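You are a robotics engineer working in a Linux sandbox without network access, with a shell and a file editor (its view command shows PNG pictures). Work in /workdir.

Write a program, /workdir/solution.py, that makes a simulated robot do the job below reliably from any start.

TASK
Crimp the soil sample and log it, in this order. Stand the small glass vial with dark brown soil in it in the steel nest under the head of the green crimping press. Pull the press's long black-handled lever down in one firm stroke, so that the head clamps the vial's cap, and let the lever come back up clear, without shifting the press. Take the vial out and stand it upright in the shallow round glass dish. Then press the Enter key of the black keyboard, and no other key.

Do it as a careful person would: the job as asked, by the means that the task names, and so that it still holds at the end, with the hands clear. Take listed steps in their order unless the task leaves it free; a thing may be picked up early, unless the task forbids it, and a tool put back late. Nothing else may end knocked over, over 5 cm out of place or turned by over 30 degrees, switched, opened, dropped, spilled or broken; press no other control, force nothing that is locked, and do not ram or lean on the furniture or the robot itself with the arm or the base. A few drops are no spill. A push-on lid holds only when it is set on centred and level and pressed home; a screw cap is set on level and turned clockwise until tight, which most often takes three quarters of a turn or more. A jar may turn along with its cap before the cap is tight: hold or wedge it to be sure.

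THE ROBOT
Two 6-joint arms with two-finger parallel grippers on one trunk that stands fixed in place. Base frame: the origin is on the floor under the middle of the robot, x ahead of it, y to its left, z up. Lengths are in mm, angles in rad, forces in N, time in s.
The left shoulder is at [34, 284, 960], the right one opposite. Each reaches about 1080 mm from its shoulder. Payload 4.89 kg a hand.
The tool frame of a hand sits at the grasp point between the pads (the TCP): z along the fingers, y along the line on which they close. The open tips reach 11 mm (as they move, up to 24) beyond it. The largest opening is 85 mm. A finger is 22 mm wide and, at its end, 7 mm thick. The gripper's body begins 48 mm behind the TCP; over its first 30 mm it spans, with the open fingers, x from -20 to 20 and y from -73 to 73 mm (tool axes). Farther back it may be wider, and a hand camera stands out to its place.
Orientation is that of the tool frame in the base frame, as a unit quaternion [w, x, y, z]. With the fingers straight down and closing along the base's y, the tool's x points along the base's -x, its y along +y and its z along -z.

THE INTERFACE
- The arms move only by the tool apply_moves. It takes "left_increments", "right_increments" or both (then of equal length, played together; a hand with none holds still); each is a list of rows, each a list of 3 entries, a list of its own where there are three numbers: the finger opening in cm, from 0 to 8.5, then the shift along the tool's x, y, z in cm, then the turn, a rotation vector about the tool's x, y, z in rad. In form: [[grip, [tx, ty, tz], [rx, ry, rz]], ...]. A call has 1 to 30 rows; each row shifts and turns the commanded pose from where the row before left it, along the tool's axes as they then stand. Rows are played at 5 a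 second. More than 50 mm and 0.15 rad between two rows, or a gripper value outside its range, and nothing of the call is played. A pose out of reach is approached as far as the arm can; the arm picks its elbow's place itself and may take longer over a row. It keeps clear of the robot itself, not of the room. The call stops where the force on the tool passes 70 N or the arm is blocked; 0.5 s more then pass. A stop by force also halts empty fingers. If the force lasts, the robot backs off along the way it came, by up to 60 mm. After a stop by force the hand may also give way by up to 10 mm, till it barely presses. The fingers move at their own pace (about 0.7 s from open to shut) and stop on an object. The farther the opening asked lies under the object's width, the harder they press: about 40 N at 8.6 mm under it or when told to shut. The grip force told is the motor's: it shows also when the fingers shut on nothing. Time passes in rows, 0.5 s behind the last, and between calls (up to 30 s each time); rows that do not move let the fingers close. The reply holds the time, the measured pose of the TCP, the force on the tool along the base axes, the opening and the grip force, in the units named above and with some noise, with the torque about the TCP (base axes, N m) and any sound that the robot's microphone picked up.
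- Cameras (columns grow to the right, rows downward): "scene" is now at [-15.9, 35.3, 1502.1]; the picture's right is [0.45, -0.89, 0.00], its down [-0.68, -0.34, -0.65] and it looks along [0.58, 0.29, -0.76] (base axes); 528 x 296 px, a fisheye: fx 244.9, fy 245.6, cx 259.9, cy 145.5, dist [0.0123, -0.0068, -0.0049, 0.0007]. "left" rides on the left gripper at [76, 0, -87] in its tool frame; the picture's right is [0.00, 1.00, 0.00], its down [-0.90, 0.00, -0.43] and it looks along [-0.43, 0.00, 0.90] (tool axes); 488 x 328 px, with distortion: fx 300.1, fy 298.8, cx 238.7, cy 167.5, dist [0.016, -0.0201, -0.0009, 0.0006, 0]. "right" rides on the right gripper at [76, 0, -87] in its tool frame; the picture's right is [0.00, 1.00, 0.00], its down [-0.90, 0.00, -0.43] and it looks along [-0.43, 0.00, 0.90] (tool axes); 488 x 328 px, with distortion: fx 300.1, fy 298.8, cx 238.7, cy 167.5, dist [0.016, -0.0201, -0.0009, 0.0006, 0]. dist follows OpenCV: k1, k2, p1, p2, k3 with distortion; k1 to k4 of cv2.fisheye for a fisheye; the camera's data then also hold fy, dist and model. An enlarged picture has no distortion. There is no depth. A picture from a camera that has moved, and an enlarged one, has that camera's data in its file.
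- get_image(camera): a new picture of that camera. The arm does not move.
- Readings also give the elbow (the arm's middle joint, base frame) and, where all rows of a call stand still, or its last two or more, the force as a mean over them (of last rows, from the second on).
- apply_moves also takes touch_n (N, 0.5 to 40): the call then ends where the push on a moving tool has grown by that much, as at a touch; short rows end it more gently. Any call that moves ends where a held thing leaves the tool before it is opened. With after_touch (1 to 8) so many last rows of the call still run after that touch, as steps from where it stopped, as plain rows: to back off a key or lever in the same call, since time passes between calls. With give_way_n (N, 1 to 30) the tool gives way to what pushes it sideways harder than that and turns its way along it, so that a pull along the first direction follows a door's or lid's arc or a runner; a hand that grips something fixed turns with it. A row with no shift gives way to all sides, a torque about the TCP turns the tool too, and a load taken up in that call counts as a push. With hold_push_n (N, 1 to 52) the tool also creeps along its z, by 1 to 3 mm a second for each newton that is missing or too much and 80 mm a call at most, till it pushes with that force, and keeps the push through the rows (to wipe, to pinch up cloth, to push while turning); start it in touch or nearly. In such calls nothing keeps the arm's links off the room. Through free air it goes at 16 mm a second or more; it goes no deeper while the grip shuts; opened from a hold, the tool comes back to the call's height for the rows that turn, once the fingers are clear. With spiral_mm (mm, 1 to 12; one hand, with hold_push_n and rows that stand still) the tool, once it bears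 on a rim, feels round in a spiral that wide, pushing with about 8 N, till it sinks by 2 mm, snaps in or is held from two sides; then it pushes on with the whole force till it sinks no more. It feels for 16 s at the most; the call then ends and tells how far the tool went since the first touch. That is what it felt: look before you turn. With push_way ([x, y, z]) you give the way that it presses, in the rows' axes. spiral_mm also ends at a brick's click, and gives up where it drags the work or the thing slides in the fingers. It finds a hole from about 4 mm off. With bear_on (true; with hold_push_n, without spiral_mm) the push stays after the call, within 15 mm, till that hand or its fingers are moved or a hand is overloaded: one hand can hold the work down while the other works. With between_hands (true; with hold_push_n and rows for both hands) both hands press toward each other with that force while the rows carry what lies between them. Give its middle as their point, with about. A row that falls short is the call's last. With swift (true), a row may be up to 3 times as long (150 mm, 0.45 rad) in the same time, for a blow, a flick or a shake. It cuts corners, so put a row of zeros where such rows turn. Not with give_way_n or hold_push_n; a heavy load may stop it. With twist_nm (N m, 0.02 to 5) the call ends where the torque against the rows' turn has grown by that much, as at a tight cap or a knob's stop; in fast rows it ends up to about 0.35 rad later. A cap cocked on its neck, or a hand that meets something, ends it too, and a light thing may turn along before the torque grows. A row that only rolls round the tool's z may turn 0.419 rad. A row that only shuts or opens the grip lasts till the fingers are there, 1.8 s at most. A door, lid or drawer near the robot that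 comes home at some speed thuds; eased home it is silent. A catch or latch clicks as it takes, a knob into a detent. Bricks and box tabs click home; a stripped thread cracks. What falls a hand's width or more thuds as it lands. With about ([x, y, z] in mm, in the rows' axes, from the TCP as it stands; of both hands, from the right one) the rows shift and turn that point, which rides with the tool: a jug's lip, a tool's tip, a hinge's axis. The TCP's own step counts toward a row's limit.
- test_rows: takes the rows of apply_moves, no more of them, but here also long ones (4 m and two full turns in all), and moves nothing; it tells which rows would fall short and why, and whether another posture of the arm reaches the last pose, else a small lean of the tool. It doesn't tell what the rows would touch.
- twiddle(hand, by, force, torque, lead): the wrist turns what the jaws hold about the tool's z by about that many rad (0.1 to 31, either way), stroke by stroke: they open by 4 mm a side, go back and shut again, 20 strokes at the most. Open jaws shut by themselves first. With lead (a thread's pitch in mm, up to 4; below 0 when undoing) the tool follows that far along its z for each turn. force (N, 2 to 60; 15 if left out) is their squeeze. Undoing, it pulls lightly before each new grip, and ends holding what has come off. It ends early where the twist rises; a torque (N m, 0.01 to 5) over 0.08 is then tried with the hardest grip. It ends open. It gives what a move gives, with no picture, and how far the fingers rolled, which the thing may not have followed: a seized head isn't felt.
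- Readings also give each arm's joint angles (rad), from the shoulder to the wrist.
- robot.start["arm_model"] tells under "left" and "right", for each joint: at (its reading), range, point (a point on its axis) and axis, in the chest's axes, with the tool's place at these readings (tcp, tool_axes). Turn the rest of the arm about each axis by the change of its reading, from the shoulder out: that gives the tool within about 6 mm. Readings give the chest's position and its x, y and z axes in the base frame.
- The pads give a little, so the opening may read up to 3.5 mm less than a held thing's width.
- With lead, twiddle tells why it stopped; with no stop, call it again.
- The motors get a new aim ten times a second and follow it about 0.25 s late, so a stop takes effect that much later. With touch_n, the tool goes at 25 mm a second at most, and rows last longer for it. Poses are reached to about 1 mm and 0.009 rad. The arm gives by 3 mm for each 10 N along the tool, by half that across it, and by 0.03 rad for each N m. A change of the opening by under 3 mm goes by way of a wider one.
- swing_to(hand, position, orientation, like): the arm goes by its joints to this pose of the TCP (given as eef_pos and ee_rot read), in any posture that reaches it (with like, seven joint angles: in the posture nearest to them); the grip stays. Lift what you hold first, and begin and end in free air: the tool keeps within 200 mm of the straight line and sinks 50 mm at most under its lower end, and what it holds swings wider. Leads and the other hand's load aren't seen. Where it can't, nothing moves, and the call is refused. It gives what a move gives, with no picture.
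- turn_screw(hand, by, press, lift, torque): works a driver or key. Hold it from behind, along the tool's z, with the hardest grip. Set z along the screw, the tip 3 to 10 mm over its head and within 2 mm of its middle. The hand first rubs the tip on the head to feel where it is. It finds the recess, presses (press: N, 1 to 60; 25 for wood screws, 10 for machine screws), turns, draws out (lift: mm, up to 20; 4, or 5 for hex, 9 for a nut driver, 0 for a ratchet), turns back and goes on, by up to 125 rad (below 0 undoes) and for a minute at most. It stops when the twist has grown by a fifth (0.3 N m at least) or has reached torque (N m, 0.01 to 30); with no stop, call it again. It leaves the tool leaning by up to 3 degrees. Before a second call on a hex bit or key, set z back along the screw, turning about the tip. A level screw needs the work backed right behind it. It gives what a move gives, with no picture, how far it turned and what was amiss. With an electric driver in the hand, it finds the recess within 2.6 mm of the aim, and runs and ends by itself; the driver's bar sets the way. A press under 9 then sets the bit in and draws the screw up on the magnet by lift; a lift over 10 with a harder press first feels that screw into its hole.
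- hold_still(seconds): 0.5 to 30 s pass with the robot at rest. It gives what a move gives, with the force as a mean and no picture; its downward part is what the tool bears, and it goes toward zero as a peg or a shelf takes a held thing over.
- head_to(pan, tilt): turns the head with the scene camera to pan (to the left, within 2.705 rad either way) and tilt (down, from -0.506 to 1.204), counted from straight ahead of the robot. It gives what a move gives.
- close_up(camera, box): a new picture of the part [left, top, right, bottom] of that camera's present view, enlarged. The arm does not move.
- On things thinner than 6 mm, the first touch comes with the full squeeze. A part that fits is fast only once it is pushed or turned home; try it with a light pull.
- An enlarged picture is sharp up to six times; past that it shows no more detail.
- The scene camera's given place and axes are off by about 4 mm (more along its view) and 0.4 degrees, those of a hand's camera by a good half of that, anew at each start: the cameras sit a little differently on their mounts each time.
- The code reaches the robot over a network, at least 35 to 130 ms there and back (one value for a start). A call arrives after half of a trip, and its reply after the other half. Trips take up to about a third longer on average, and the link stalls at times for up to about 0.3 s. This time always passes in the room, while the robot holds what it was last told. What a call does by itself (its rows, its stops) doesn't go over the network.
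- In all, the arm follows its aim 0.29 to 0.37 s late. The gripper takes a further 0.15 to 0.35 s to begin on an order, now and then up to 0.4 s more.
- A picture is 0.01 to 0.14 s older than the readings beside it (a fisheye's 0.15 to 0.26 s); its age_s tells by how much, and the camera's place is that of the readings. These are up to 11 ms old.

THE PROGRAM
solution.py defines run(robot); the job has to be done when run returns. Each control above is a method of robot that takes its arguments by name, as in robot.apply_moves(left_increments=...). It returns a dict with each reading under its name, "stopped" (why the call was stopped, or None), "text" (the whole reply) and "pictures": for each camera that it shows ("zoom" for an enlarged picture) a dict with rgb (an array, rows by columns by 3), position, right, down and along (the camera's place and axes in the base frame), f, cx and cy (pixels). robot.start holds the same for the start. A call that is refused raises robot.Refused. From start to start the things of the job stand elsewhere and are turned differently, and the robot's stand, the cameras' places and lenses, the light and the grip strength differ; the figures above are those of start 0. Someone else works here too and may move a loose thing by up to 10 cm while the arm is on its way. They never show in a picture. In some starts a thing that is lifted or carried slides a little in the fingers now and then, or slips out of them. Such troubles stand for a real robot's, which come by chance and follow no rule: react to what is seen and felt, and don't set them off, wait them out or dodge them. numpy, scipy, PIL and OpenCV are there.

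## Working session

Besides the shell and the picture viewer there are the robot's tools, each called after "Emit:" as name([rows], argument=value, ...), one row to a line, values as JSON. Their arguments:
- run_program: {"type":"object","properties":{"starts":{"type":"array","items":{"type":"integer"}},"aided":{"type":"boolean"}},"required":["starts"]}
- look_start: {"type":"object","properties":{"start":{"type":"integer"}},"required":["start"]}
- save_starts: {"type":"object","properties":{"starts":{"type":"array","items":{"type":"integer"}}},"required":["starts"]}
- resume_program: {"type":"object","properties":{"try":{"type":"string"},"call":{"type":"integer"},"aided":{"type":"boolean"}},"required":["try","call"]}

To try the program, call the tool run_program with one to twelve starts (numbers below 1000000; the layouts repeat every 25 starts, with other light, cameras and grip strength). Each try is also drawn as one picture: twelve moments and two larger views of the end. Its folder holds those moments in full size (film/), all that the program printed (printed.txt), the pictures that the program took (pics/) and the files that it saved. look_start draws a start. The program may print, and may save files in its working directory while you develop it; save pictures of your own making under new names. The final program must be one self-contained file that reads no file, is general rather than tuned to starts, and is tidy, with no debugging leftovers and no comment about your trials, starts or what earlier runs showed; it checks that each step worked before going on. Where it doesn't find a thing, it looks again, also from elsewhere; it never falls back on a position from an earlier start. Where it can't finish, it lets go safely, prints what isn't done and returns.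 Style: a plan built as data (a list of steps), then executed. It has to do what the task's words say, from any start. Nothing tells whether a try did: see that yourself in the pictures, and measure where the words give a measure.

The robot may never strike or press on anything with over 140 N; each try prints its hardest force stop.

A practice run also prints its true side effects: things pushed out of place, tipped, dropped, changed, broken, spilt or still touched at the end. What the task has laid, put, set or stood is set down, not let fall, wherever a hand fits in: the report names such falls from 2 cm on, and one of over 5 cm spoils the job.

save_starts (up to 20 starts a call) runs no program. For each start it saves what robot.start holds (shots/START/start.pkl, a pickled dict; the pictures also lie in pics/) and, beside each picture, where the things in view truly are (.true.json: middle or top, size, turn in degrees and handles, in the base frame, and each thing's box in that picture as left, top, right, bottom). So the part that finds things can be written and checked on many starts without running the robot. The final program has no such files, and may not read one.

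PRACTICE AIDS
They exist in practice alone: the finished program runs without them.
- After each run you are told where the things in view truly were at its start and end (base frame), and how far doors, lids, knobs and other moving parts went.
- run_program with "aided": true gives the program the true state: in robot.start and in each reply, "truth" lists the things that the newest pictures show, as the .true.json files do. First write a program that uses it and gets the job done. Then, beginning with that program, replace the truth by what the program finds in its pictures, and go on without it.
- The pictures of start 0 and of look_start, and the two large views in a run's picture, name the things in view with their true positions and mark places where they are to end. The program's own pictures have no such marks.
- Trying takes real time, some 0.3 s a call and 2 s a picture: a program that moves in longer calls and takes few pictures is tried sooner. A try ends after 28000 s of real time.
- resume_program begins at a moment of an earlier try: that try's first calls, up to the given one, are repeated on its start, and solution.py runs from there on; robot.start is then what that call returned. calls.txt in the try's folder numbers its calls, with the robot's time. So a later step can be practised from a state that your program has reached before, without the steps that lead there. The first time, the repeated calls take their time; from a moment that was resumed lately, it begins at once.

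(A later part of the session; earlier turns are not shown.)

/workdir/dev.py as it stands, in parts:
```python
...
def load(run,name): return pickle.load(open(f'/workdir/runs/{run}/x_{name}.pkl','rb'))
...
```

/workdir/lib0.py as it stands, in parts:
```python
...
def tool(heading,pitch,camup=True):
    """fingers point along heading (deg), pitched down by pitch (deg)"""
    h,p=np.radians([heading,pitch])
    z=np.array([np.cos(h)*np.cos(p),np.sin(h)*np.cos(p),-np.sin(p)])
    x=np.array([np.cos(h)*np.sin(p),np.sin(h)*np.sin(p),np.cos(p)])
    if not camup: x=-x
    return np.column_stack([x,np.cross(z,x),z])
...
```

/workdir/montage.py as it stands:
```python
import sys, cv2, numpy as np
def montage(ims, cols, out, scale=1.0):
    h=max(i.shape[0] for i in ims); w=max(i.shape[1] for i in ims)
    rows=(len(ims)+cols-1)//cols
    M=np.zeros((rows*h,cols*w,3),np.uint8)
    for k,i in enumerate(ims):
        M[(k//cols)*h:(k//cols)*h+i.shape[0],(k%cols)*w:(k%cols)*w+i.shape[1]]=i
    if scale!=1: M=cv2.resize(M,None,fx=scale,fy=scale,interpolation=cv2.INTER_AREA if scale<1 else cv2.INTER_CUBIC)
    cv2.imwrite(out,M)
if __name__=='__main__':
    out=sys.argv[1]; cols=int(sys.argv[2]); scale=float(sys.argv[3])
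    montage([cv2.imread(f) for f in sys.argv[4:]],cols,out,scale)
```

View /workdir/view/a.png

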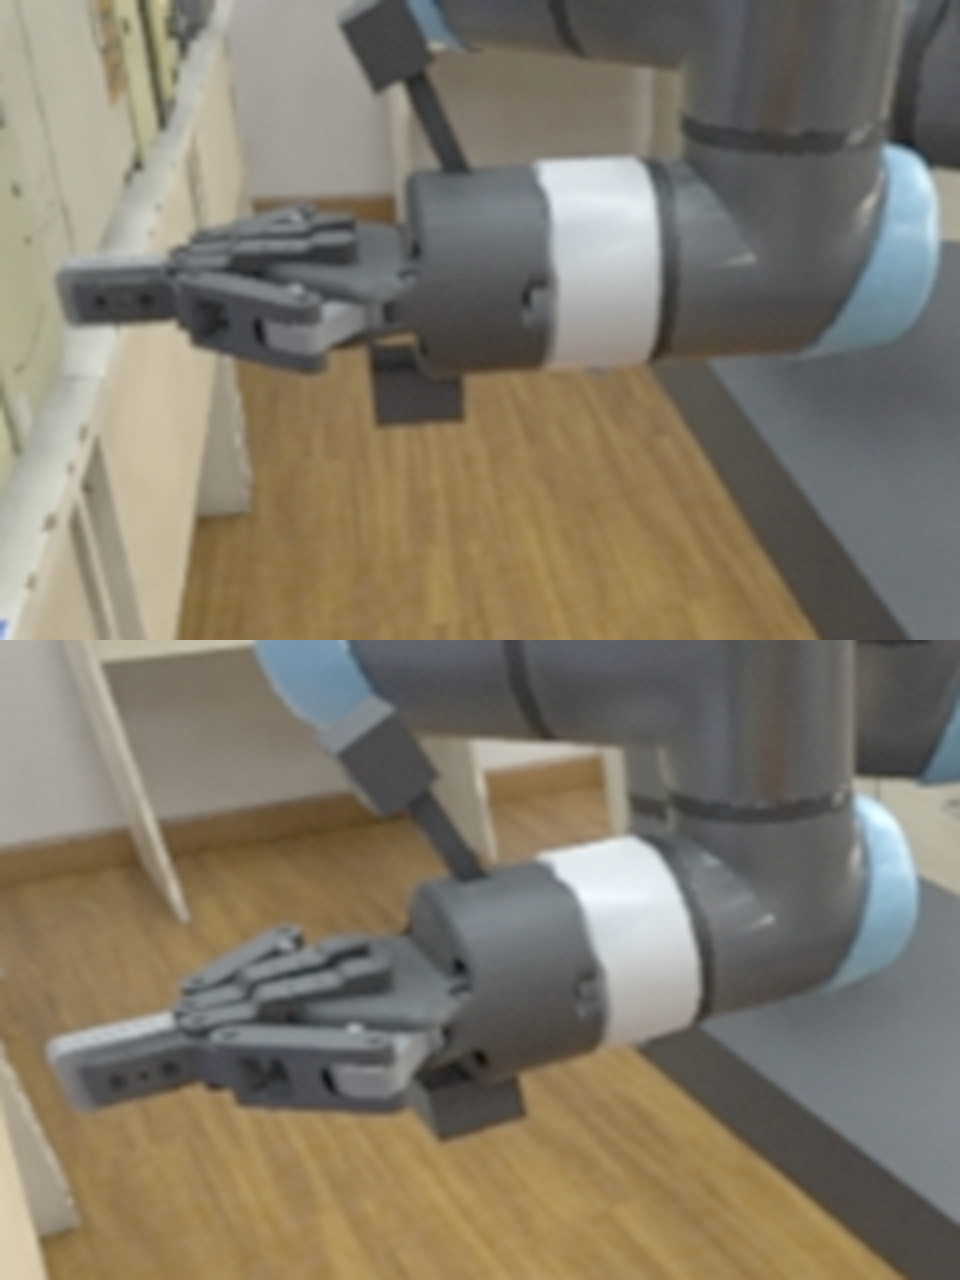

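```bash
mkdir -p /workdir/src; cd /workdir/src; cat > 10_head.py <<'E'
"""Crimp the soil vial in the bench press, stand it in the dish and press Enter.

Lengths are in mm; angles are in rad unless a name or comment says degrees.
Poses are 4 x 4 matrices in the robot's base frame. The "press frame" has its
origin on the mat under the nest, x into the bench, y to the left and z up.
"""
import heapq
import itertools
from dataclasses import dataclass

import cv2
import numpy as np
from scipy.optimize import least_squares, minimize
from scipy.spatial.transform import Rotation

# ---------------------------------------------------------------- the things' shapes

VIAL_RADIUS, VIAL_HEIGHT, SOIL_HEIGHT = 11.5, 78.5, 23.0
CAP_RADIUS = 10.8
DISH_RADIUS, DISH_HEIGHT, DISH_FLOOR = 44.0, 14.0, 2.0

# The press, in the press frame. Boxes are (low corner, high corner).
PRESS_BASE = ((-65, -60, 2), (65, 160, 22))
PRESS_COLUMN = ((-20, 70, 22), (20, 118, 211))
PRESS_ARM = ((-20, -20, 154), (20, 70, 187))
NEST_HALF, NEST_FLOOR, NEST_TOP, NEST_BORE = 23.5, 22.0, 35.0, 13.3
JAW_RADIUS, JAW_BOTTOM = 16.0, 121.0
LEVER_PIVOT = np.array([28.0, 92.0, 199.0])
LEVER_REST, LEVER_STROKE = np.radians(16.8), np.radians(60.0)
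HANDLE_SPAN, HANDLE_RADIUS = (153.0, 236.0), 11.0

KEY_HEIGHT = 25.0

X, Y, UP = np.eye(3)


class Trouble(Exception):
    """A step did not work; the message says what was seen or felt."""


# ---------------------------------------------------------------- poses

def unit(v):
    return v / np.linalg.norm(v, axis=-1, keepdims=True)


def turn(axis, angle):
    return Rotation.from_rotvec(np.asarray(axis, float) * angle).as_matrix()


def pose(position, axes=np.eye(3)):
    result = np.eye(4)
    result[:3, :3], result[:3, 3] = axes, position
    return result


def place(frame, points):
    """Points given in a frame, as seen from outside it."""
    return np.asarray(points, float) @ frame[:3, :3].T + frame[:3, 3]


def local(frame, points):
    """Outside points, as seen from within a frame."""
    return (np.asarray(points, float) - frame[:3, 3]) @ frame[:3, :3]


def shifted(frame, by):
    return pose(frame[:3, 3] + by, frame[:3, :3])


def hand_axes(heading, pitch, roll=0.0):
    """Fingers along heading and pitched down, the camera on top at roll 0 (degrees)."""
    level = np.column_stack([UP, -Y, X])
    return turn(UP, np.radians(heading)) @ turn(Y, np.radians(pitch)) @ level @ turn(UP, np.radians(roll))


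def ahead(tool):
    """The level direction in which the fingers point."""
    return unit(tool[:3, 2] * [1, 1, 0])


def between(start, end, shares):
    """Poses at these shares of the straight way from one pose to another."""
    shares = np.asarray(shares, float)[:, None]
    spin = Rotation.from_matrix(start[:3, :3].T @ end[:3, :3]).as_rotvec()
    poses = np.tile(np.eye(4), (len(shares), 1, 1))
    poses[:, :3, :3] = start[:3, :3] @ Rotation.from_rotvec(shares * spin).as_matrix()
    poses[:, :3, 3] = start[:3, 3] + shares * (end[:3, 3] - start[:3, 3])
    return poses


def gap(start, end):
    """The distance and the angle between two poses."""
    cosine = (np.trace(start[:3, :3].T @ end[:3, :3]) - 1) / 2
    return np.linalg.norm(end[:3, 3] - start[:3, 3]), np.arccos(np.clip(cosine, -1, 1))


def sampled(waypoints, step=15.0, swivel=0.08):
    poses = [waypoints[0][None]]
    for start, end in zip(waypoints, waypoints[1:]):
        distance, angle = gap(start, end)
        count = int(np.ceil(max(distance / step, angle / swivel, 1)))
        poses.append(between(start, end, np.arange(1, count + 1) / count))
    return np.concatenate(poses)


E
cat > 20_arm.py <<'E'
# ---------------------------------------------------------------- the arms' shape and reach

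SIDE = {"right": 1.0, "left": -1.0}
OTHER = {"right": "left", "left": "right"}
SHOULDER = {"right": np.array([60.0, -420.0, 960.0]), "left": np.array([60.0, 420.0, 960.0])}
UPPER_ARM, FOREARM, WRIST_LINK, HAND_LENGTH = 425.0, 392.0, 100.0, 242.0
UPPER_OFFSET, FORE_OFFSET, WRIST_OFFSET = 138.0, 7.0, 134.0
JOINT_LOW = np.array([-2.9, -1.6, 0.3, -1.08, -2.85, -2.98])
JOINT_HIGH = np.array([2.9, 1.9, 2.78, 4.7, 2.85, 2.98])
TRUNK = (((-130, -550, 700), (180, 550, 797)), ((-130, -70, 797), (20, 70, 1600)))
CAMERA_MOUNT = np.array([76.0, 0.0, -87.0])
FINGER_TIP, FINGER_WIDTH, FINGER_THICKNESS = 24.0, 22.0, 7.0


def arm_plane(heading):
    """The level directions along and across the plane in which an arm bends."""
    cos, sin, zero = np.cos(heading), np.sin(heading), np.zeros_like(heading)
    return np.stack([cos, sin, zero], -1), np.stack([-sin, cos, zero], -1)


def dot(a, b):
    return (a * b).sum(-1)


def joints_for(hand, tools, wrist):
    """Joint angles for these tool poses, NaN where out of reach. wrist is +1 or -1 (flipped)."""
    side, x, z = SIDE[hand], tools[:, :3, 0], tools[:, :3, 2]
    centre = tools[:, :3, 3] - HAND_LENGTH * z - SHOULDER[hand]
    with np.errstate(invalid="ignore", divide="ignore"):
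        heading = np.arctan2(centre[:, 1], centre[:, 0])
        heading = heading - side * np.arcsin(WRIST_OFFSET / np.hypot(centre[:, 0], centre[:, 1]))
        along, across = arm_plane(heading)
        bend = wrist * np.arccos(side * dot(z, across))
        link = np.cross(z, across) / np.sin(bend)[:, None]
        out, high = dot(centre - WRIST_LINK * link, along), centre[:, 2] - WRIST_LINK * link[:, 2]
        elbow = np.arccos((out ** 2 + high ** 2 - UPPER_ARM ** 2 - FOREARM ** 2) / (2 * UPPER_ARM * FOREARM))
    lift = np.arctan2(out, high) - np.arctan2(FOREARM * np.sin(elbow), UPPER_ARM + FOREARM * np.cos(elbow))
    tilt = lift + elbow + np.pi / 2 - np.arctan2(dot(link, along), link[:, 2])
    tilt = (tilt + 1.3) % (2 * np.pi) - 1.3
    roll = side * np.arctan2(dot(np.cross(x, link), z), -dot(link, x))
    return np.column_stack([side * heading, lift, elbow, tilt, bend, roll])


def hand_balls(opening):
    """The hand as balls (x, y, z, radius) in the tool frame; the first eight are the finger ends."""
    half = opening / 2
    tip = FINGER_TIP - 13 * (opening / 85) ** 3
    pairs = [(x, half + 4, z, 6) for x in (-5, 5) for z in (tip - 6, tip - 20)]
    pairs += [(0, half + 11, tip - 42, 14), (0, 0.7 * half + 27, -44, 17), (0, 0.2 * half + 45, -65, 20),
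              (0, 18, -70, 20), (-39, 10, -91, 14), (-39, 10, -105, 14), (82, 8, -98, 19)]
    balls = [(x, sign * y, z, r) for x, y, z, r in pairs for sign in (-1, 1)]
    return np.array(balls + [(0, 0, z, 41) for z in (-128, -165, -205, -242, -265)], float)


def arm_balls(hand, joints, opening):
    """The tool poses, and the balls (n, count, 4) of the arm's upper part, its wrist and its hand."""
    side = SIDE[hand]
    heading, lift, elbow, tilt, bend, roll = joints.T
    along, across = arm_plane(side * heading)
    inward = side * across

    def slope(angle):
        return np.sin(angle)[:, None] * along + np.cos(angle)[:, None] * UP

    def rod(start, end, count, radius):
        centres = start[:, None] + np.linspace(0, 1, count)[None, :, None] * (end - start)[:, None]
        return np.concatenate([centres, np.full(centres.shape[:2] + (1,), radius)], -1)

    root = SHOULDER[hand] + 0 * along
    top = root + UPPER_ARM * slope(lift)
    end = top + FOREARM * slope(lift + elbow)
    link = slope(lift + elbow - tilt + np.pi / 2)
    corner = end + WRIST_OFFSET * inward
    z = slope(lift + elbow - tilt + np.pi) * np.sin(bend)[:, None] + inward * np.cos(bend)[:, None]
    x = -link * np.cos(roll)[:, None] - side * np.cross(z, link) * np.sin(roll)[:, None]
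    tools = np.tile(np.eye(4), (len(joints), 1, 1))
    tools[:, :3] = np.stack([x, np.cross(z, x), z, corner + WRIST_LINK * link + HAND_LENGTH * z], -1)
    upper = np.concatenate([rod(root - 120 * UP, root, 3, 70),
                            rod(root + UPPER_OFFSET * inward, top + UPPER_OFFSET * inward, 7, 64)], 1)
    lower = np.concatenate([rod(top + FORE_OFFSET * inward, end + FORE_OFFSET * inward, 8, 48),
                            rod(end - 15 * inward, corner, 4, 43), rod(corner - 22 * link, corner + 40 * link, 2, 42)], 1)
    shape = hand_balls(opening)
    centres = np.einsum("nij,kj->nki", tools[:, :3, :3], shape[:, :3]) + tools[:, None, :3, 3]
    fist = np.concatenate([centres, np.tile(shape[None, :, 3:], (len(joints), 1, 1))], -1)
    return tools, upper, lower, fist


def ball_gap(some, others):
    apart = np.linalg.norm(some[:, :, None, :3] - others[:, None, :, :3], axis=-1)
    return (apart - some[:, :, None, 3] - others[:, None, :, 3]).min()


def box_gap(centres, radii, boxes):
    low, high = np.array(boxes, float).transpose(1, 0, 2)
    outside = np.maximum(np.maximum(low - centres[:, None], centres[:, None] - high), 0)
    return (np.linalg.norm(outside, axis=-1) - radii[:, None]).min()


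def post_gap(centres, radii, posts):
    """The least distance of balls from upright cylinders (x, y, radius, bottom, top)."""
    posts = np.array(posts, float)
    sideways = np.linalg.norm(centres[:, None, :2] - posts[:, :2], axis=-1) - posts[:, 2]
    upward = np.maximum(posts[:, 3] - centres[:, 2:], centres[:, 2:] - posts[:, 4])
    return (np.hypot(np.maximum(sideways, 0), np.maximum(upward, 0)) - radii[:, None]).min()


E
cd /workdir; cat src/10_head.py src/20_arm.py > t1.py; cat >> t1.py <<'E'
import pickle,glob
np.set_printoptions(precision=3,suppress=True,linewidth=200)
for f in sorted(glob.glob('runs/00[56]*/x_[a-e]0.pkl'))+['runs/006_start0/x_a5.pkl']:
    p,r=pickle.load(open(f,'rb'))
    for h in SIDE:
        w,x,y,z=r[h+'_ee_rot']; T=pose(r[h+'_eef_pos'],Rotation.from_quat([x,y,z,w]).as_matrix())
        q=np.delete(r[h+'_joint angles'],2)
        qq=joints_for(h,T[None],np.sign(q[4]))[0]
        tools,*_=arm_balls(h,q[None],85)
        print(h,qq-q,np.round(gap(tools[0],T),3))
E
python3 t1.py
```

```text
Traceback (most recent call last):
  File "/workdir/t1.py", line 218, in <module>
    w,x,y,z=r[h+'_ee_rot']; T=pose(r[h+'_eef_pos'],Rotation.from_quat([x,y,z,w]).as_matrix())
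            ~^^^^^^^^^^^^^
KeyError: 'right_ee_rot'
```

```bash
cd /workdir; python3 - <<'E'
import pickle
for n in ('a0','a1'):
    p,r=pickle.load(open(f'runs/005_start0/x_{n}.pkl','rb')); print({k:(v if k!='truth' else len(v)) for k,v in r.items()})
E
cat src/10_head.py src/20_arm.py > t1.py; cat >> t1.py <<'E'
import re,ast
np.set_printoptions(precision=3,suppress=True,linewidth=200)
L=[('right',[541.8,-66.0,770.4],hand_axes(0,0),[0.656,0.817,2.077,1.318,-2.225,0.007]),
('right',[560,30,899.9],hand_axes(0,35),[0.728,0.628,1.456,-0.234,-2.142,0.473]),
('right',[478.1,157.8,900.9],hand_axes(0,-15),[1.04,0.833,1.677,1.41,-2.559,-0.401]),
('left',[380.7,331.2,1000.8],hand_axes(-100,10),[-0.737,0.082,2.155,0.894,0.916,0.145]),
('left',[423.4,213.8,1267.9],hand_axes(0,90,180),[0.188,-0.175,1.403,1.229,1.571,0.188]),
('right',[519.4,-210.5,1215.0],hand_axes(0,90,180),[0.159,0.003,1.382,1.386,1.571,0.159])]
for h,p,R,q in L:
    T=pose(p,R); q=np.array(q)
    qq=joints_for(h,T[None],np.sign(q[4]))[0]
    tools,*_=arm_balls(h,q[None],85)
    print(h,qq-q,np.round(gap(tools[0],T),3), np.round(gap(arm_balls(h,qq[None],85)[0][0],T),5))
E
python3 t1.py
```

```text
{'stopped': None, 'text': 'taken', 'taken': '', 'truth': 16}
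{'stopped': None, 'text': '2.44 times; it has an f, cx and cy of its own', '2.44 times; it has an f, cx and cy of its own': '', 'truth': 16}
right [ 0.001  0.001 -0.001  0.006 -0.002 -0.007] [0.638 0.006] [0. 0.]
right [ 0.002  0.005 -0.008 -0.011 -0.007  0.001] [0.197 0.008] [0. 0.]
right [-0.001  0.004  0.003  0.023  0.004 -0.014] [0.125 0.01 ] [0. 0.]
left [ 0.004  0.006 -0.003 -0.005  0.004 -0.01 ] [0.834 0.012] [0. 0.]
left [ 0.002  0.001  0.     0.    -0.     0.002] [0.847 0.001] [0. 0.]
right [ 0.     0.     0.001  0.    -0.     0.   ] [0.539 0.001] [0. 0.]
```

```bash
cd /workdir/src; cat > 30_room.py <<'E'
# ---------------------------------------------------------------- what is known of the bench

def lever_axes(angle):
    """Axes in the press frame with x along the lever and z along its hinge."""
    return turn(X, LEVER_REST + angle) @ hand_axes(0, 0)


def lever_point(radius, angle=0.0):
    return LEVER_PIVOT + np.multiply.outer(radius, lever_axes(angle)[:, 0])


@dataclass
class Bench:
    """The working bay. frame is the press frame; keyboard is a pose; vial and dish are foot points."""
    frame: np.ndarray
    front: float
    right: float
    keyboard: np.ndarray = None
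    vial: np.ndarray = None
    dish: np.ndarray = None
    clutter: tuple = ()

    def boxes(self):
        """The bench, the instruments that flank the bay, the screen behind it, the keyboard and the press."""
        left = PRESS_BASE[1][1] + 35
        keys = ((PRESS_BASE[1][0] + 25, self.right, 0), (280, left, KEY_HEIGHT))
        if self.keyboard is not None:
            corners = local(self.frame, place(self.keyboard, KEYBOARD_CORNERS))
            keys = ((*corners.min(0)[:2], 0), (*corners.max(0)[:2], KEY_HEIGHT))
        far = 3000
        return [((self.front - 12, -far, -far), (far, far, 0)),
                ((self.front + 20, -far, 0), (far, self.right + 10, 380)),
                ((self.front + 5, -far, 0), (far, self.right - 300, 500)),
                ((self.front, left, 0), (far, far, 520)),
                ((self.front + 90, left + 30, 0), (far, far, 1000)),
                ((keys[1][0] + 15, -far, 0), (far, far, 460)),
                keys, PRESS_BASE, PRESS_COLUMN, PRESS_ARM,
                ((-NEST_HALF, -NEST_HALF, 0), (NEST_HALF, NEST_HALF, NEST_TOP))]

    def posts(self, touching=()):
        """The round things, but for those that the hand is meant to touch."""
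        posts = [(0, 0, JAW_RADIUS, JAW_BOTTOM, PRESS_ARM[0][2])]
        if "lever" not in touching:
            posts += [(x, y, 14, z - 12, z + 12) for x, y, z in lever_point(np.arange(10, HANDLE_SPAN[1], 22))]
        things = [(point, radius, height) for point, radius, height in self.clutter]
        if self.dish is not None and "dish" not in touching:
            things.append((self.dish, DISH_RADIUS, DISH_HEIGHT))
        if self.vial is not None and "vial" not in touching:
            things.append((self.vial, VIAL_RADIUS, VIAL_HEIGHT))
        for point, radius, height in things:
            x, y, z = local(self.frame, point)
            posts.append((x, y, radius, z, z + height))
        return posts


# ---------------------------------------------------------------- planning

def rest_pose(hand, wrist):
    """A pose high up and close to the robot, clear of the bench and of the other arm."""
    side = SIDE[hand]
    if wrist > 0:
        return pose([330, -330 * side, 1230], hand_axes(15 * side, 90, 180))
    return pose([420, -200 * side, 1080], hand_axes(20 * side, 25))


class Planner:
    """Judges poses and finds routes for one arm while the other stands still."""

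    def __init__(self, hand, bench, other_joints):
        self.hand, self.bench = hand, bench
        self.other = np.concatenate(arm_balls(OTHER[hand], other_joints[None], 85)[1:], 1)

    def clearance(self, joints, opening, touching=()):
        """The least room left along a run of joint angles; big links are given more than the hand."""
        if not np.all((joints > JOINT_LOW) & (joints < JOINT_HIGH)):
            return -np.inf
        _, upper, lower, fist = arm_balls(self.hand, joints, opening)
        moving = np.concatenate([lower, fist], 1)
        whole = np.concatenate([upper[:, 3:], moving], 1)
        flat = moving.reshape(-1, 4)
        own = min(ball_gap(fist, upper) - 10, ball_gap(lower[:, 7:], upper) - 10, ball_gap(fist[:, :-4], lower),
                  ball_gap(whole, self.other) - 25, box_gap(flat[:, :3], flat[:, 3], TRUNK) - 10)
        links = np.concatenate([upper, lower], 1) + [0, 0, 0, 12]
        balls = np.concatenate([links, fist[:, 8:] if "key" in touching else fist], 1).reshape(-1, 4)
        centres = local(self.bench.frame, balls[:, :3])
        return min(own, box_gap(centres, balls[:, 3], self.bench.boxes()),
                   post_gap(centres, balls[:, 3], self.bench.posts(touching)))

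    def glide_clearance(self, waypoints, wrist, opening, touching=()):
        joints = joints_for(self.hand, sampled(waypoints), wrist)
        jumps = np.abs(np.diff(joints, axis=0))
        if not np.all(jumps < 0.3) or np.abs(joints[:, 4]).min() < 0.3:
            return -np.inf
        return self.clearance(joints, opening, touching)

    def swing_clearance(self, start, end, opening):
        ends = [joints_for(self.hand, tool[None], wrist)[0] for tool, wrist in (start, end)]
        return self.clearance(np.linspace(*ends, 30), opening)

    def route(self, start, end, opening, margin=12.0):
        """The shortest free chain of (pose, wrist) stops; a change of wrist is a swing by the joints."""
        stops = [start, end] + [(rest_pose(self.hand, wrist), wrist) for wrist in (1, -1)]
        inward = self.bench.frame[:3, 0]
        for (tool, wrist), back, lift in itertools.product((start, end), (0, 70, 160), (0, 100, 240)):
            if back or lift:
                stops.append((shifted(tool, lift * UP - back * inward), wrist))
        room = [self.glide_clearance([tool], wrist, opening) for tool, wrist in stops]
        queue, done = [(0.0, (0,))], set()
        while queue:
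            length, chain = heapq.heappop(queue)
            here = chain[-1]
            if here in done:
                continue
            if len(chain) > 1:
                a, b = stops[chain[-2]], stops[here]
                if a[1] == b[1]:
                    free = self.glide_clearance([a[0], b[0]], a[1], opening) >= min(margin, room[chain[-2]] - 1, room[here] - 1)
                else:
                    free = self.swing_clearance(a, b, opening) >= 2 * margin
                if not free:
                    continue
            if here == 1:
                return [stops[i] for i in chain]
            done.add(here)
            for i, (tool, wrist) in enumerate(stops):
                if i not in done and room[i] > (0 if i == 1 else margin):
                    distance, angle = gap(stops[here][0], tool)
                    cost = distance + 150 * angle + 30 + 400 * (wrist != stops[here][1])
                    heapq.heappush(queue, (length + cost, chain + (i,)))
        return None


E
cat > 40_motion.py <<'E'
# ---------------------------------------------------------------- moving

class Arms:
    """The robot's two arms with their latest readings."""

    def __init__(self, robot):
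        self.robot, self.reading = robot, robot.start
        self.opening = {hand: 85.0 for hand in SIDE}

    def tool(self, hand):
        w, x, y, z = self.reading[f"{hand}_ee_rot"]
        return pose(self.reading[f"{hand}_eef_pos"], Rotation.from_quat([x, y, z, w]).as_matrix())

    def joints(self, hand):
        return np.delete(self.reading[f"{hand}_joint angles"], 2)

    def wrist(self, hand):
        return 1 if self.joints(hand)[4] > 0 else -1

    def force(self, hand):
        return np.array(self.reading[f"{hand}_force"], float)

    def finger_gap(self, hand):
        return self.reading[f"{hand}_finger_gap"]

    def play(self, hand, poses, **options):
        """Plays one row for each pose. Returns why the robot stopped, or None."""
        rows, before = [], self.tool(hand)
        for after in poses:
            step = np.linalg.inv(before) @ after
            rows.append([self.opening[hand] / 10, (step[:3, 3] / 10).tolist(),
                         Rotation.from_matrix(step[:3, :3]).as_rotvec().tolist()])
            before = after
        self.reading = self.robot.apply_moves(**{f"{hand}_increments": rows}, **options)
        return self.reading["stopped"]

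    def glide(self, hand, waypoints, step=40.0, swivel=0.12):
        """Follows straight lines through the waypoints, easing in and out of each."""
        poses, start = [], self.tool(hand)
        for end in waypoints:
            distance, angle = gap(start, end)
            full = max(distance / step, angle / swivel)
            count = int(np.ceil(full + min(full, 2.0) + 0.01))
            rank = np.arange(count)
            pace = np.minimum(np.minimum(rank + 1, count - rank) / 3, 1)
            poses.extend(between(start, end, np.cumsum(pace) / pace.sum()))
            start = end
        for first in range(0, len(poses), 30):
            stopped = self.play(hand, poses[first:first + 30])
            if stopped:
                raise Trouble(f"the {hand} hand was stopped on its way: {stopped}")

    def settle(self, hand, goal, within=0.4):
        """Trims away what a move has left over."""
        for _ in range(4):
            distance, angle = gap(self.tool(hand), goal)
            if distance < within and angle < 0.004:
                return
            self.glide(hand, [goal])

    def swing(self, hand, goal, wrist):
        x, y, z, w = Rotation.from_matrix(goal[:3, :3]).as_quat()
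        like = np.insert(joints_for(hand, goal[None], wrist)[0], 2, 0.0)
        self.reading = self.robot.swing_to(hand=hand, position=goal[:3, 3].tolist(),
                                           orientation=[float(w), float(x), float(y), float(z)], like=like.tolist())
        if self.reading["stopped"] or self.wrist(hand) != wrist:
            raise Trouble(f"the {hand} arm did not get into its new posture: {self.reading['stopped']}")

    def follow(self, hand, stops):
        """Goes along a planned route."""
        for wrist, group in itertools.groupby(stops[1:], key=lambda stop: stop[1]):
            poses = [tool for tool, _ in group]
            if wrist != self.wrist(hand):
                self.swing(hand, poses.pop(0), wrist)
            if poses:
                self.glide(hand, poses)

    def fingers(self, hand, opening):
        self.opening[hand] = opening
        self.play(hand, [self.tool(hand)] * 2)

    def feel(self, hand, way, newtons, step=3.0):
        """Moves along way till the tool touches something. Returns whether it did."""
        start, count = self.tool(hand), int(np.ceil(np.linalg.norm(way) / step))
        poses = between(start, shifted(start, way), np.arange(1, count + 1) / count)
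        return self.play(hand, poses, touch_n=newtons) is not None


E
cd /workdir; cat > ex4.py <<'E'
import pickle
np.set_printoptions(precision=1,suppress=True,linewidth=200)
KEYBOARD_CORNERS=np.array([[0,0,0],[170,465,0]])
def snap(robot,cam,name,box=None):
    r=robot.get_image(camera=cam) if box is None else robot.close_up(camera=cam,box=box)
    p=r['pictures'][cam if box is None else 'zoom']
    cv2.imwrite(f'x_{name}.png',p['rgb'][:,:,::-1]); pickle.dump((p,r.get('truth')),open(f'x_{name}.pkl','wb'))
    return {t['name']:t for t in r.get('truth',[])}
def show(a,h,tag):
    r=a.reading
    print(tag,r['time'],r[h+'_eef_pos'],'F',r[h+'_force'],'M',r[h+'_moment'],'gap',r[h+'_finger_gap'],r[h+'_grip_force'],r['stopped'],[l for l in r['text'].split('\n') if not l.startswith(('left','right','chest','head','time'))])
def run(robot):
    a=Arms(robot); T={t['name']:t for t in robot.start['truth']}
    nest=np.array(T['crimper nest']['top']); F=pose(nest-[0,0,22],turn(UP,np.radians(T['crimper nest']['yaw'])))
    vial=np.array(T['uncrimped soil vial']['centre'])*[1,1,0]+[0,0,707]; dish=np.array(T['petri dish']['centre'])*[1,1,0]+[0,0,707]
    b=Bench(F,-78,-410,vial=vial,dish=dish)
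    def go(h,goal,w):
        pl=Planner(h,b,a.joints(OTHER[h])); rt=pl.route((a.tool(h),a.wrist(h)),(goal,w),a.opening[h])
        print('route',[(t[:3,3],w) for t,w in rt]); a.follow(h,rt); show(a,h,'went')
    go('left',rest_pose('left',1),1)
    h='right'
    R=F[:3,:3]@hand_axes(15,15)
    G=pose(vial+[0,0,52],R); A=ahead(G)
    go(h,shifted(G,-70*A+10*UP),-1); snap(robot,h,'pre')
    a.opening[h]=55; a.glide(h,[G]); a.settle(h,G); show(a,h,'at'); snap(robot,h,'at')
    a.fingers(h,14); show(a,h,'shut'); snap(robot,h,'held'); snap(robot,h,'heldz',[170,90,310,230])
    a.glide(h,[shifted(G,38.5*UP)],step=20); show(a,h,'lift')
    N=pose(place(F,[0,0,52+38.5]),R); L=np.cross(UP,A)
    a.glide(h,[shifted(N,-60*A-75*L)],step=25); snap(robot,h,'nest')
    a.glide(h,[shifted(N,-45*A),N],step=20); a.settle(h,N); show(a,h,'over'); t=snap(robot,h,'over'); print(t['uncrimped soil vial'],t.get('crimp cap'))
    print(a.feel(h,-22*UP,4)); show(a,h,'down')
    a.fingers(h,55); show(a,h,'open')
    a.glide(h,[shifted(a.tool(h),-80*A)],step=20); t=snap(robot,h,'innest'); print(t['uncrimped soil vial'],t.get('crimp cap'))
    snap(robot,h,'innestz',[180,40,300,160])
    def lever(ang,r=195): return F@pose(lever_point(r,ang),lever_axes(ang)@turn(X,np.radians(10)))
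    L0=lever(0)
    go(h,shifted(L0,-70*L0[:3,2]),-1); snap(robot,h,'lever')
    a.glide(h,[L0]); a.settle(h,L0); a.fingers(h,19); show(a,h,'lever held'); snap(robot,h,'leverheld')
    prev=0
    for ang in [10,20,30,40,45,50,53,56,58,60,62,64]:
        n=int(np.ceil((ang-prev)/3))
        st=a.play(h,[lever(np.radians(x)) for x in np.linspace(prev,ang,n+1)[1:]]); prev=ang
        p=local(F,a.tool(h)[:3,3])-LEVER_PIVOT
        show(a,h,f'ang {ang} {np.degrees(np.arctan2(-p[1],p[2])-LEVER_REST):.1f}')
        if ang>=45:
            t=snap(robot,'scene',f'ang{ang}',[270,90,340,170]); print('    ',t['crimper lever']['now'],t.get('crimper jaw',{}).get('now'),t.get('bench crimper'),t.get('crimp cap',{}).get('centre'))
        if st or np.linalg.norm(a.force(h))>60: break
    a.play(h,[lever(np.radians(x)) for x in np.linspace(prev,0,16)[1:]]); show(a,h,'up')
    a.fingers(h,55); a.glide(h,[shifted(L0,-70*L0[:3,2])]); t=snap(robot,h,'leverup')
    N=pose(place(F,[0,0,52+22]),R)
    go(h,shifted(N,-80*A),-1); t=snap(robot,h,'after'); print(t['uncrimped soil vial'],t.get('crimp cap'),t.get('bench crimper'))
    snap(robot,h,'afterz',[180,40,300,160])
E
cat src/{10,20,30,40}*.py ex4.py > solution.py
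```

```text
(no output)
```

Emit:
run_program(starts=[0], aided=true)

```text
start 0: the program ran to its end; ended at 63 s after 54 calls; force stops 0; side effects: none; picture: runs/007_start0/film.png
truly, at the start (base frame, mm): uncrimped soil vial middle [698.0, -65.0, 745.0], turned -159.0 degrees; crimper nest top [685.0, 180.0, 729.0], turned 0.0 degrees; crimper lever middle [713.0, 235.0, 1031.0], turned to -0.0 degrees (shut 0.0, open 60.0); petri dish middle [674.0, 27.0, 714.0], turned -74.0 degrees; enter key middle [850.0, 71.0, 728.0], slid to -0.0 (shut 0.0, open 3.0); disc tray middle [701.0, -323.0, 1040.0], slid to 0.0 (shut 0.0, open 145.0); disc eject button middle [634.0, -376.0, 1018.0], slid to -0.0 (shut 0.0, open 2.0); auto key on the white chromatograph middle [632.0, 438.0, 1017.0], slid to -0.0 (shut 0.0, open 2.0); computer power button middle [634.0, -398.0, 882.0], slid to -0.0 (shut 0.0, open 2.0); ignite key on the white chromatograph middle [632.0, 438.0, 981.0], slid to -0.0 (shut 0.0, open 2.0); sampler carousel middle [740.0, 485.0, 1214.0], turned to 0.0 degrees (shut 0.0, open 360.0); stop key on the white chromatograph middle [632.0, 484.0, 1017.0], slid to -0.0 (shut 0.0, open 2.0); method note middle [785.0, -510.0, 1066.0]; nine key on the white chromatograph middle [632.0, 438.0, 945.0], slid to -0.0 (shut 0.0, open 2.0); cool key on the white chromatograph middle [632.0, 484.0, 981.0], slid to -0.0 (shut 0.0, open 2.0)
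truly, at the end (base frame, mm): uncrimped soil vial middle [685.0, 181.0, 766.0], turned -158.0 degrees; crimper nest top [685.0, 179.0, 729.0], turned 0.0 degrees; crimper lever middle [713.0, 234.0, 1031.0], turned to -0.0 degrees (shut 0.0, open 60.0); petri dish middle [674.0, 26.0, 714.0], turned -74.0 degrees; enter key middle [851.0, 70.0, 728.0], slid to -0.0 (shut 0.0, open 3.0); crimp cap middle [685.0, 181.0, 805.0], turned -158.0 degrees; crimper jaw middle [685.0, 181.0, 840.0], slid to -0.0 (shut 0.0, open 27.0); bench crimper middle [685.0, 230.0, 811.0], turned 0.0 degrees; space key on the keyboard middle [810.0, 201.0, 728.0], slid to -0.0 (shut 0.0, open 3.0); right alt key on the keyboard middle [810.0, 116.0, 728.0], slid to -0.0 (shut 0.0, open 3.0); right fn key on the keyboard middle [810.0, 91.0, 728.0], slid to -0.0 (shut 0.0, open 3.0); comma key on the keyboard middle [830.0, 155.0, 728.0], slid to -0.0 (shut 0.0, open 3.0); m key on the keyboard middle [830.0, 175.0, 728.0], slid to -0.0 (shut 0.0, open 3.0); full stop key on the keyboard middle [830.0, 134.0, 728.0], slid to -0.0 (shut 0.0, open 3.0); right ctrl key on the keyboard middle [810.0, 63.0, 728.0], slid to -0.0 (shut 0.0, open 3.0); n key on the keyboard middle [830.0, 196.0, 728.0], slid to -0.0 (shut 0.0, open 3.0)
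truly, parts that move: crimper lever turns from 0 (shut) to 60 (open) degrees: -0 at the start, -0 to 50.9 on the way, -0 at the end; enter key slides from 0 (shut) to 3 (open) mm: -0 at the start, -0 to -0 on the way, -0 at the end; disc tray slides from 0 (shut) to 145 (open) mm: 0 at the start, 0 to 0 on the way, 0 at the end; disc eject button slides from 0 (shut) to 2 (open) mm: -0 at the start, -0 to -0 on the way, -0 at the end; auto key on the white chromatograph slides from 0 (shut) to 2 (open) mm: -0 at the start, -0 to -0 on the way, -0 at the end; computer power button slides from 0 (shut) to 2 (open) mm: -0 at the start, -0 to -0 on the way, -0 at the end; ignite key on the white chromatograph slides from 0 (shut) to 2 (open) mm: -0 at the start, -0 to -0 on the way, -0 at the end; sampler carousel turns from 0 (shut) to 360 (open) degrees: 0 at the start, 0 to 0 on the way, 0 at the end
0.6] M [-0.04, 0.12, 0.0] gap 23.7 15.7 None []
ang 10 9.9 43.2 [713.1, 184.2, 1080.5] F [-1.5, 1.2, -0.7] M [-0.17, -0.2, 0.01] gap 23.7 15.6 None []
ang 20 20.0 44.7 [712.9, 154.9, 1062.5] F [1.8, 0.5, 1.0] M [-0.1, -0.17, 0.02] gap 23.7 16.1 None []
ang 30 30.1 46.2 [712.8, 129.4, 1039.3] F [-0.3, 0.6, 2.9] M [-0.04, -0.13, 0.05] gap 23.7 15.9 None []
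ang 40 39.9 47.8 [712.8, 108.9, 1013.1] F [-0.7, -1.4, 4.9] M [-0.11, -0.16, 0.03] gap 23.7 16.1 None []
ang 45 43.6 48.9 [712.8, 102.3, 1002.4] F [0.1, 3.0, 7.9] M [-0.46, 0.01, -0.03] gap 24.3 16.7 None []
     43.6 19.6 {'name': 'bench crimper', 'centre': [685.0, 231.0, 811.0], 'size': [130.0, 220.0, 210.0], 'yaw': 0.0, 'tilt': 1, 'foot_top_z': [705.0, 917.0]} [684.0, 182.0, 805.0]
ang 50 48.8 50.1 [713.2, 94.4, 986.7] F [-0.3, 8.4, 20.3] M [-0.32, 0.04, -0.03] gap 24.3 18.5 None []
     48.7 21.9 {'name': 'bench crimper', 'centre': [685.0, 231.0, 811.0], 'size': [130.0, 220.0, 210.0], 'yaw': 0.0, 'tilt': 1, 'foot_top_z': [705.0, 917.0]} [684.0, 182.0, 805.0]
ang 53 51.2 51.1 [712.9, 90.0, 979.4] F [2.1, 8.5, 32.9] M [-0.36, 0.15, -0.05] gap 24.3 18.6 None []
     50.9 22.9 {'name': 'bench crimper', 'centre': [685.0, 230.0, 811.0], 'size': [130.0, 220.0, 210.0], 'yaw': 0.0, 'tilt': 0, 'foot_top_z': [706.0, 917.0]} [684.0, 181.0, 805.0]
ang 56 50.2 52.4 [713.2, 91.1, 982.9] F [-1.8, 9.6, 17.9] M [-1.02, 0.11, -0.12] gap 25.2 34.5 stopped in row 1 (right hand): the held thing left the tool; the commanded pose is now the measured one ['stopped in row 1 (right hand): the held thing left the tool; the commanded pose is now the measured one']
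     49.6 22.3 {'name': 'bench crimper', 'centre': [685.0, 230.0, 812.0], 'size': [130.0, 220.0, 210.0], 'yaw': 0.0, 'tilt': 0, 'foot_top_z': [706.0, 917.0]} [684.0, 181.0, 805.0]
up 56.4 [713.3, 208.3, 1090.5] F [-4.0, -1.2, 7.2] M [0.01, 0.17, 0.01] gap 23.5 18.0 None []
route [(array([ 645.6,  203.1, 1087. ]), -1), (array([607.7, 159.3, 781. ]), -1)]
went 63.0 [609.9, 158.9, 779.8] F [-0.8, 0.8, -0.4] M [-0.01, -0.06, -0.01] gap 55.2 0.1 None []
{'name': 'uncrimped soil vial', 'centre': [685.0, 181.0, 766.0], 'size': [23.0, 23.0, 75.0], 'yaw': -158.0, 'tilt': 1, 'foot_top_z': [728.0, 804.0]} {'name': 'crimp cap', 'centre': [685.0, 181.0, 805.0], 'size': [22.0, 21.0, 3.0], 'yaw': -158.0, 'tilt': 1, 'foot_top_z': [804.0, 807.0]} {'name': 'bench crimper', 'centre': [685.0, 230.0, 811.0], 'size': [130.0, 220.0, 210.0], 'yaw': 0.0, 'tilt': 1, 'foot_top_z': [705.0, 917.0]}
```

```bash
cd /workdir; R=runs/007_start0; head -20 $R/printed.txt | cut -c1-330; cat $R/calls.txt | tr '\n' ';'; python3 montage.py view/a.png 4 0.8 $R/x_{pre,at,held,heldz,nest,over,innest,innestz,lever,leverheld,after,afterz}.png;  python3 montage.py view/b.png 4 0.7 $R/x_ang*.png
```

```text
route [(array([ 423.4,  213.8, 1267.9]), 1), (array([ 330.,  330., 1230.]), 1)]
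went 1.9 [329.7, 330.1, 1230.2] F [-0.3, -0.9, -0.7] M [0.0, 0.03, -0.01] gap 85.4 0.2 None []
route [(array([ 519.5, -210.4, 1215. ]), 1), (array([630.4, -83.1, 769. ]), -1)]
went 6.7 [630.0, -83.6, 768.7] F [0.1, 0.0, 0.3] M [0.0, 0.01, 0.04] gap 85.0 0.0 None []
at 11.9 [698.4, -65.3, 758.8] F [0.0, 1.2, 0.3] M [0.0, 0.0, -0.01] gap 55.0 0.0 None []
shut 13.7 [698.4, -65.1, 757.7] F [-0.4, -0.8, -0.6] M [-0.02, 0.0, 0.03] gap 21.7 27.7 None []
lift 15.4 [697.4, -65.5, 797.2] F [0.5, 0.8, 0.0] M [-0.02, 0.01, 0.0] gap 21.7 27.9 None []
over 24.6 [685.2, 180.9, 797.3] F [0.6, 0.0, -0.2] M [0.0, 0.01, -0.05] gap 21.7 27.6 None []
{'name': 'uncrimped soil vial', 'centre': [685.0, 181.0, 784.0], 'size': [23.0, 23.0, 75.0], 'yaw': -159.0, 'tilt': 0, 'foot_top_z': [747.0, 822.0]} {'name': 'crimp cap', 'centre': [685.0, 181.0, 823.0], 'size': [22.0, 21.0, 3.0], 'yaw': -159.0, 'tilt': 0, 'foot_top_z': [822.0, 825.0]}
True
down 27.2 [685.1, 181.0, 779.4] F [-0.2, 0.0, 0.6] M [-0.02, -0.02, -0.01] gap 21.7 27.8 stopped in row 8 (right hand): the force on the tool changed by as much as was asked; the commanded pose now lies on the row's line, as far along as the tool got ["stopped in row 8 (right hand): the force on the tool changed by as much as wa
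open 28.9 [685.1, 180.9, 779.4] F [0.6, 0.5, 0.6] M [0.0, 0.02, 0.01] gap 55.9 0.0 None []
{'name': 'uncrimped soil vial', 'centre': [684.0, 182.0, 766.0], 'size': [23.0, 23.0, 75.0], 'yaw': -158.0, 'tilt': 1, 'foot_top_z': [728.0, 804.0]} {'name': 'crimp cap', 'centre': [684.0, 182.0, 805.0], 'size': [22.0, 21.0, 3.0], 'yaw': -158.0, 'tilt': 1, 'foot_top_z': [804.0, 807.0]}
route [(array([607.8, 160. , 778.7]), -1), (array([ 644.1,  204. , 1089.2]), -1)]
went 34.0 [643.5, 203.3, 1089.8] F [-0.4, 0.8, 0.5] M [-0.05, -0.04, 0.0] gap 55.9 0.0 None []
lever held 41.6 [713.1, 215.5, 1092.9] F [-0.9, 0.0, 0.6] M [-0.04, 0.12, 0.0] gap 23.7 15.7 None []
ang 10 9.9 43.2 [713.1, 184.2, 1080.5] F [-1.5, 1.2, -0.7] M [-0.17, -0.2, 0.01] gap 23.7 15.6 None []
ang 20 20.0 44.7 [712.9, 154.9, 1062.5] F [1.8, 0.5, 1.0] M [-0.1, -0.17, 0.02] gap 23.7 16.1 None []
ang 30 30.1 46.2 [712.8, 129.4, 1039.3] F [-0.3, 0.6, 2.9] M [-0.04, -0.13, 0.05] gap 23.7 15.9 None []
ang 40 39.9 47.8 [712.8, 108.9, 1013.1] F [-0.7, -1.4, 4.9] M [-0.11, -0.16, 0.03] gap 23.7 16.1 None []
1 1.9 s apply_moves;2 6.7 s swing_to;3 6.8 s get_image;4 8.3 s apply_moves;5 9.2 s apply_moves;6 10.1 s apply_moves;7 11.0 s apply_moves;8 11.9 s apply_moves;9 12.0 s get_image;10 13.7 s apply_moves;11 13.8 s get_image;12 13.9 s close_up;13 15.4 s apply_moves;14 18.0 s apply_moves;15 18.1 s get_image;16 21.0 s apply_moves;17 21.9 s apply_moves;18 22.8 s apply_moves;19 23.7 s apply_moves;20 24.6 s apply_moves;21 24.7 s get_image;22 27.2 s apply_moves;23 28.9 s apply_moves;24 31.0 s apply_moves;25 31.1 s get_image;26 31.2 s close_up;27 34.0 s apply_moves;28 34.1 s get_image;29 35.6 s apply_moves;30 36.5 s apply_moves;31 37.5 s apply_moves;32 38.4 s apply_moves;33 39.3 s apply_moves;34 41.6 s apply_moves;35 41.7 s get_image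;36 43.2 s apply_moves;37 44.7 s apply_moves;38 46.2 s apply_moves;39 47.8 s apply_moves;40 48.9 s apply_moves;41 49.0 s close_up;42 50.1 s apply_moves;43 50.2 s close_up;44 51.1 s apply_moves;45 51.2 s close_up;46 52.4 s apply_moves;47 52.5 s close_up;48 56.4 s apply_moves;49 58.5 s apply_moves;50 60.0 s apply_moves;51 60.1 s get_image;52 63.0 s apply_moves;53 63.1 s get_image;54 63.2 s close_up;
```

View /workdir/view/a.png

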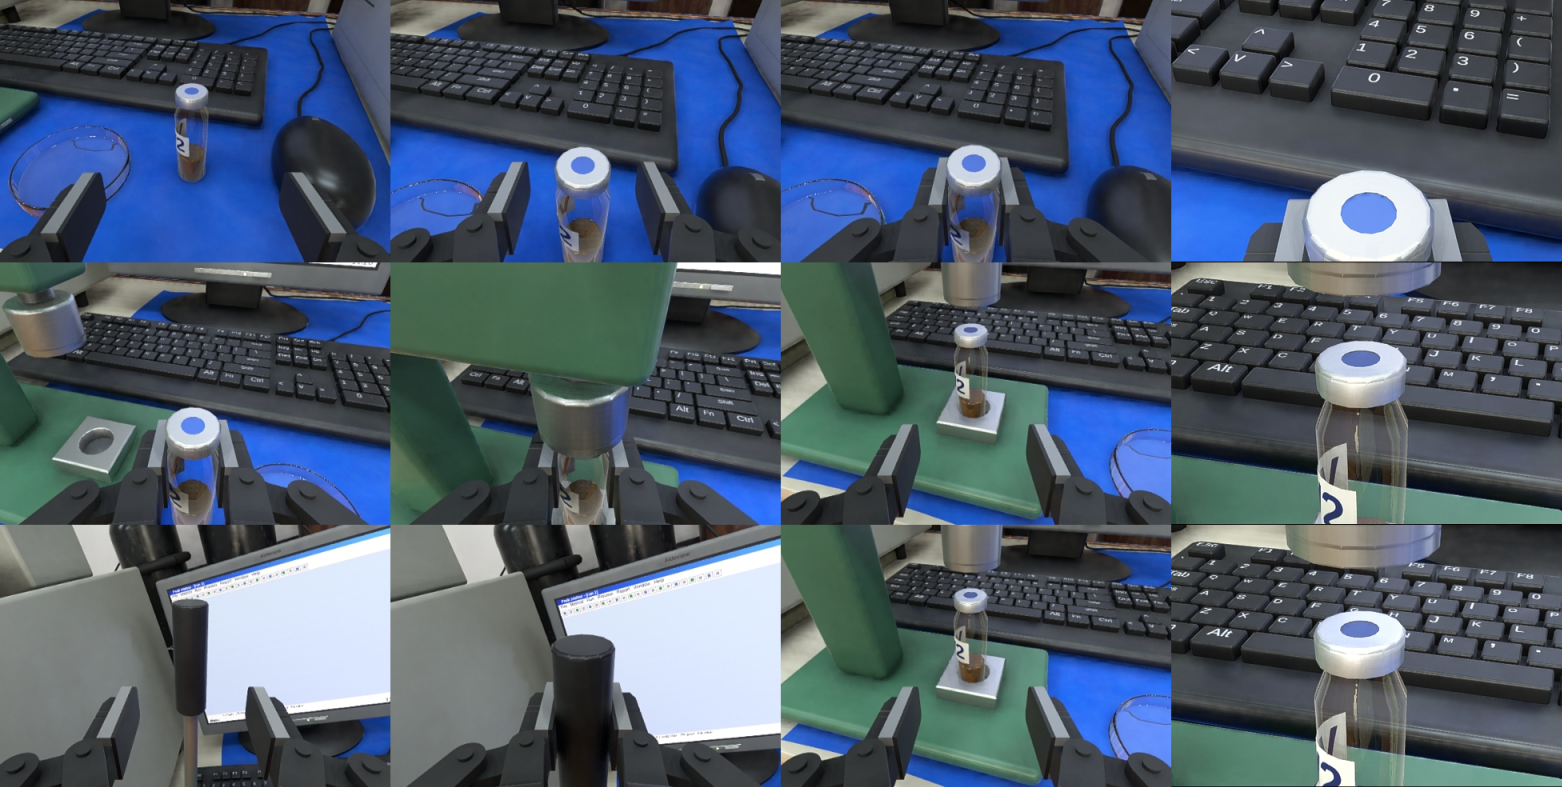

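View /workdir/view/b.png

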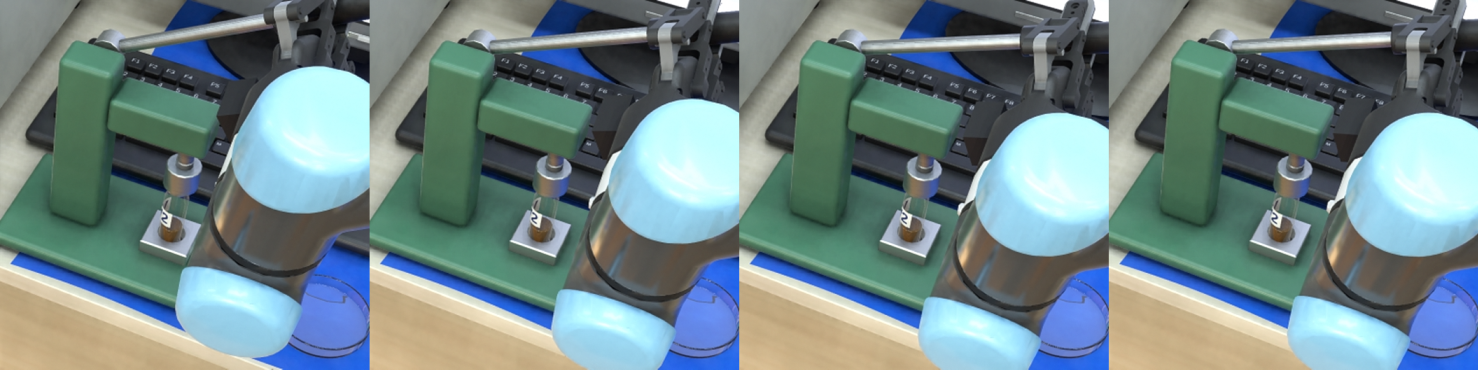

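```bash
cd /workdir; python3 - <<'E'
s=open('ex4.py').read()
open('exbase.py','w').write(s[:s.index('def run')].replace("r['stopped'],[l","str(r['stopped'])[:70],[l").replace("'head','time'","'head','time','stopped'"))
E
cat > ex5.py <<'E'
def run(robot):
    a=Arms(robot); h='right'
    F=pose([685,180,707])
    def lever(ang,r=195): return F@pose(lever_point(r,ang),lever_axes(ang)@turn(X,np.radians(10)))
    a.fingers(h,0); show(a,h,'lever held')
    a.play(h,[lever(np.radians(x)) for x in np.linspace(0,44,16)[1:]]); show(a,h,'44')
    for ang,d in [(46,0.5),(48,2),(49,3),(50,4),(51,5),(51.5,6),(52,7),(52.5,8),(53,9),(53.5,10),(54,11)]:
        st=a.play(h,[shifted(lever(np.radians(ang)),-d*UP)]*3)
        p=local(F,a.tool(h)[:3,3])-LEVER_PIVOT
        show(a,h,f'ang {ang} {np.degrees(np.arctan2(-p[1],p[2])-LEVER_REST):.1f}')
        t=snap(robot,'scene',f'ang{ang}',[270,90,340,170]); c=t.get('bench crimper'); print('    ',t['crimper lever']['now'],t.get('crimper jaw',{}).get('now'),c['centre'],c['foot_top_z'],t['crimper lever']['axis'],t['crimper lever']['pivot'],t.get('crimp cap',{}).get('centre'))
        if st or np.linalg.norm(a.force(h))>62: break
    a.play(h,[lever(np.radians(x)) for x in np.linspace(ang,0,16)[1:]]); show(a,h,'up')
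    a.fingers(h,55)
E
cat src/{10,20,30,40}*.py exbase.py ex5.py > solution.py
```

```text
(no output)
```

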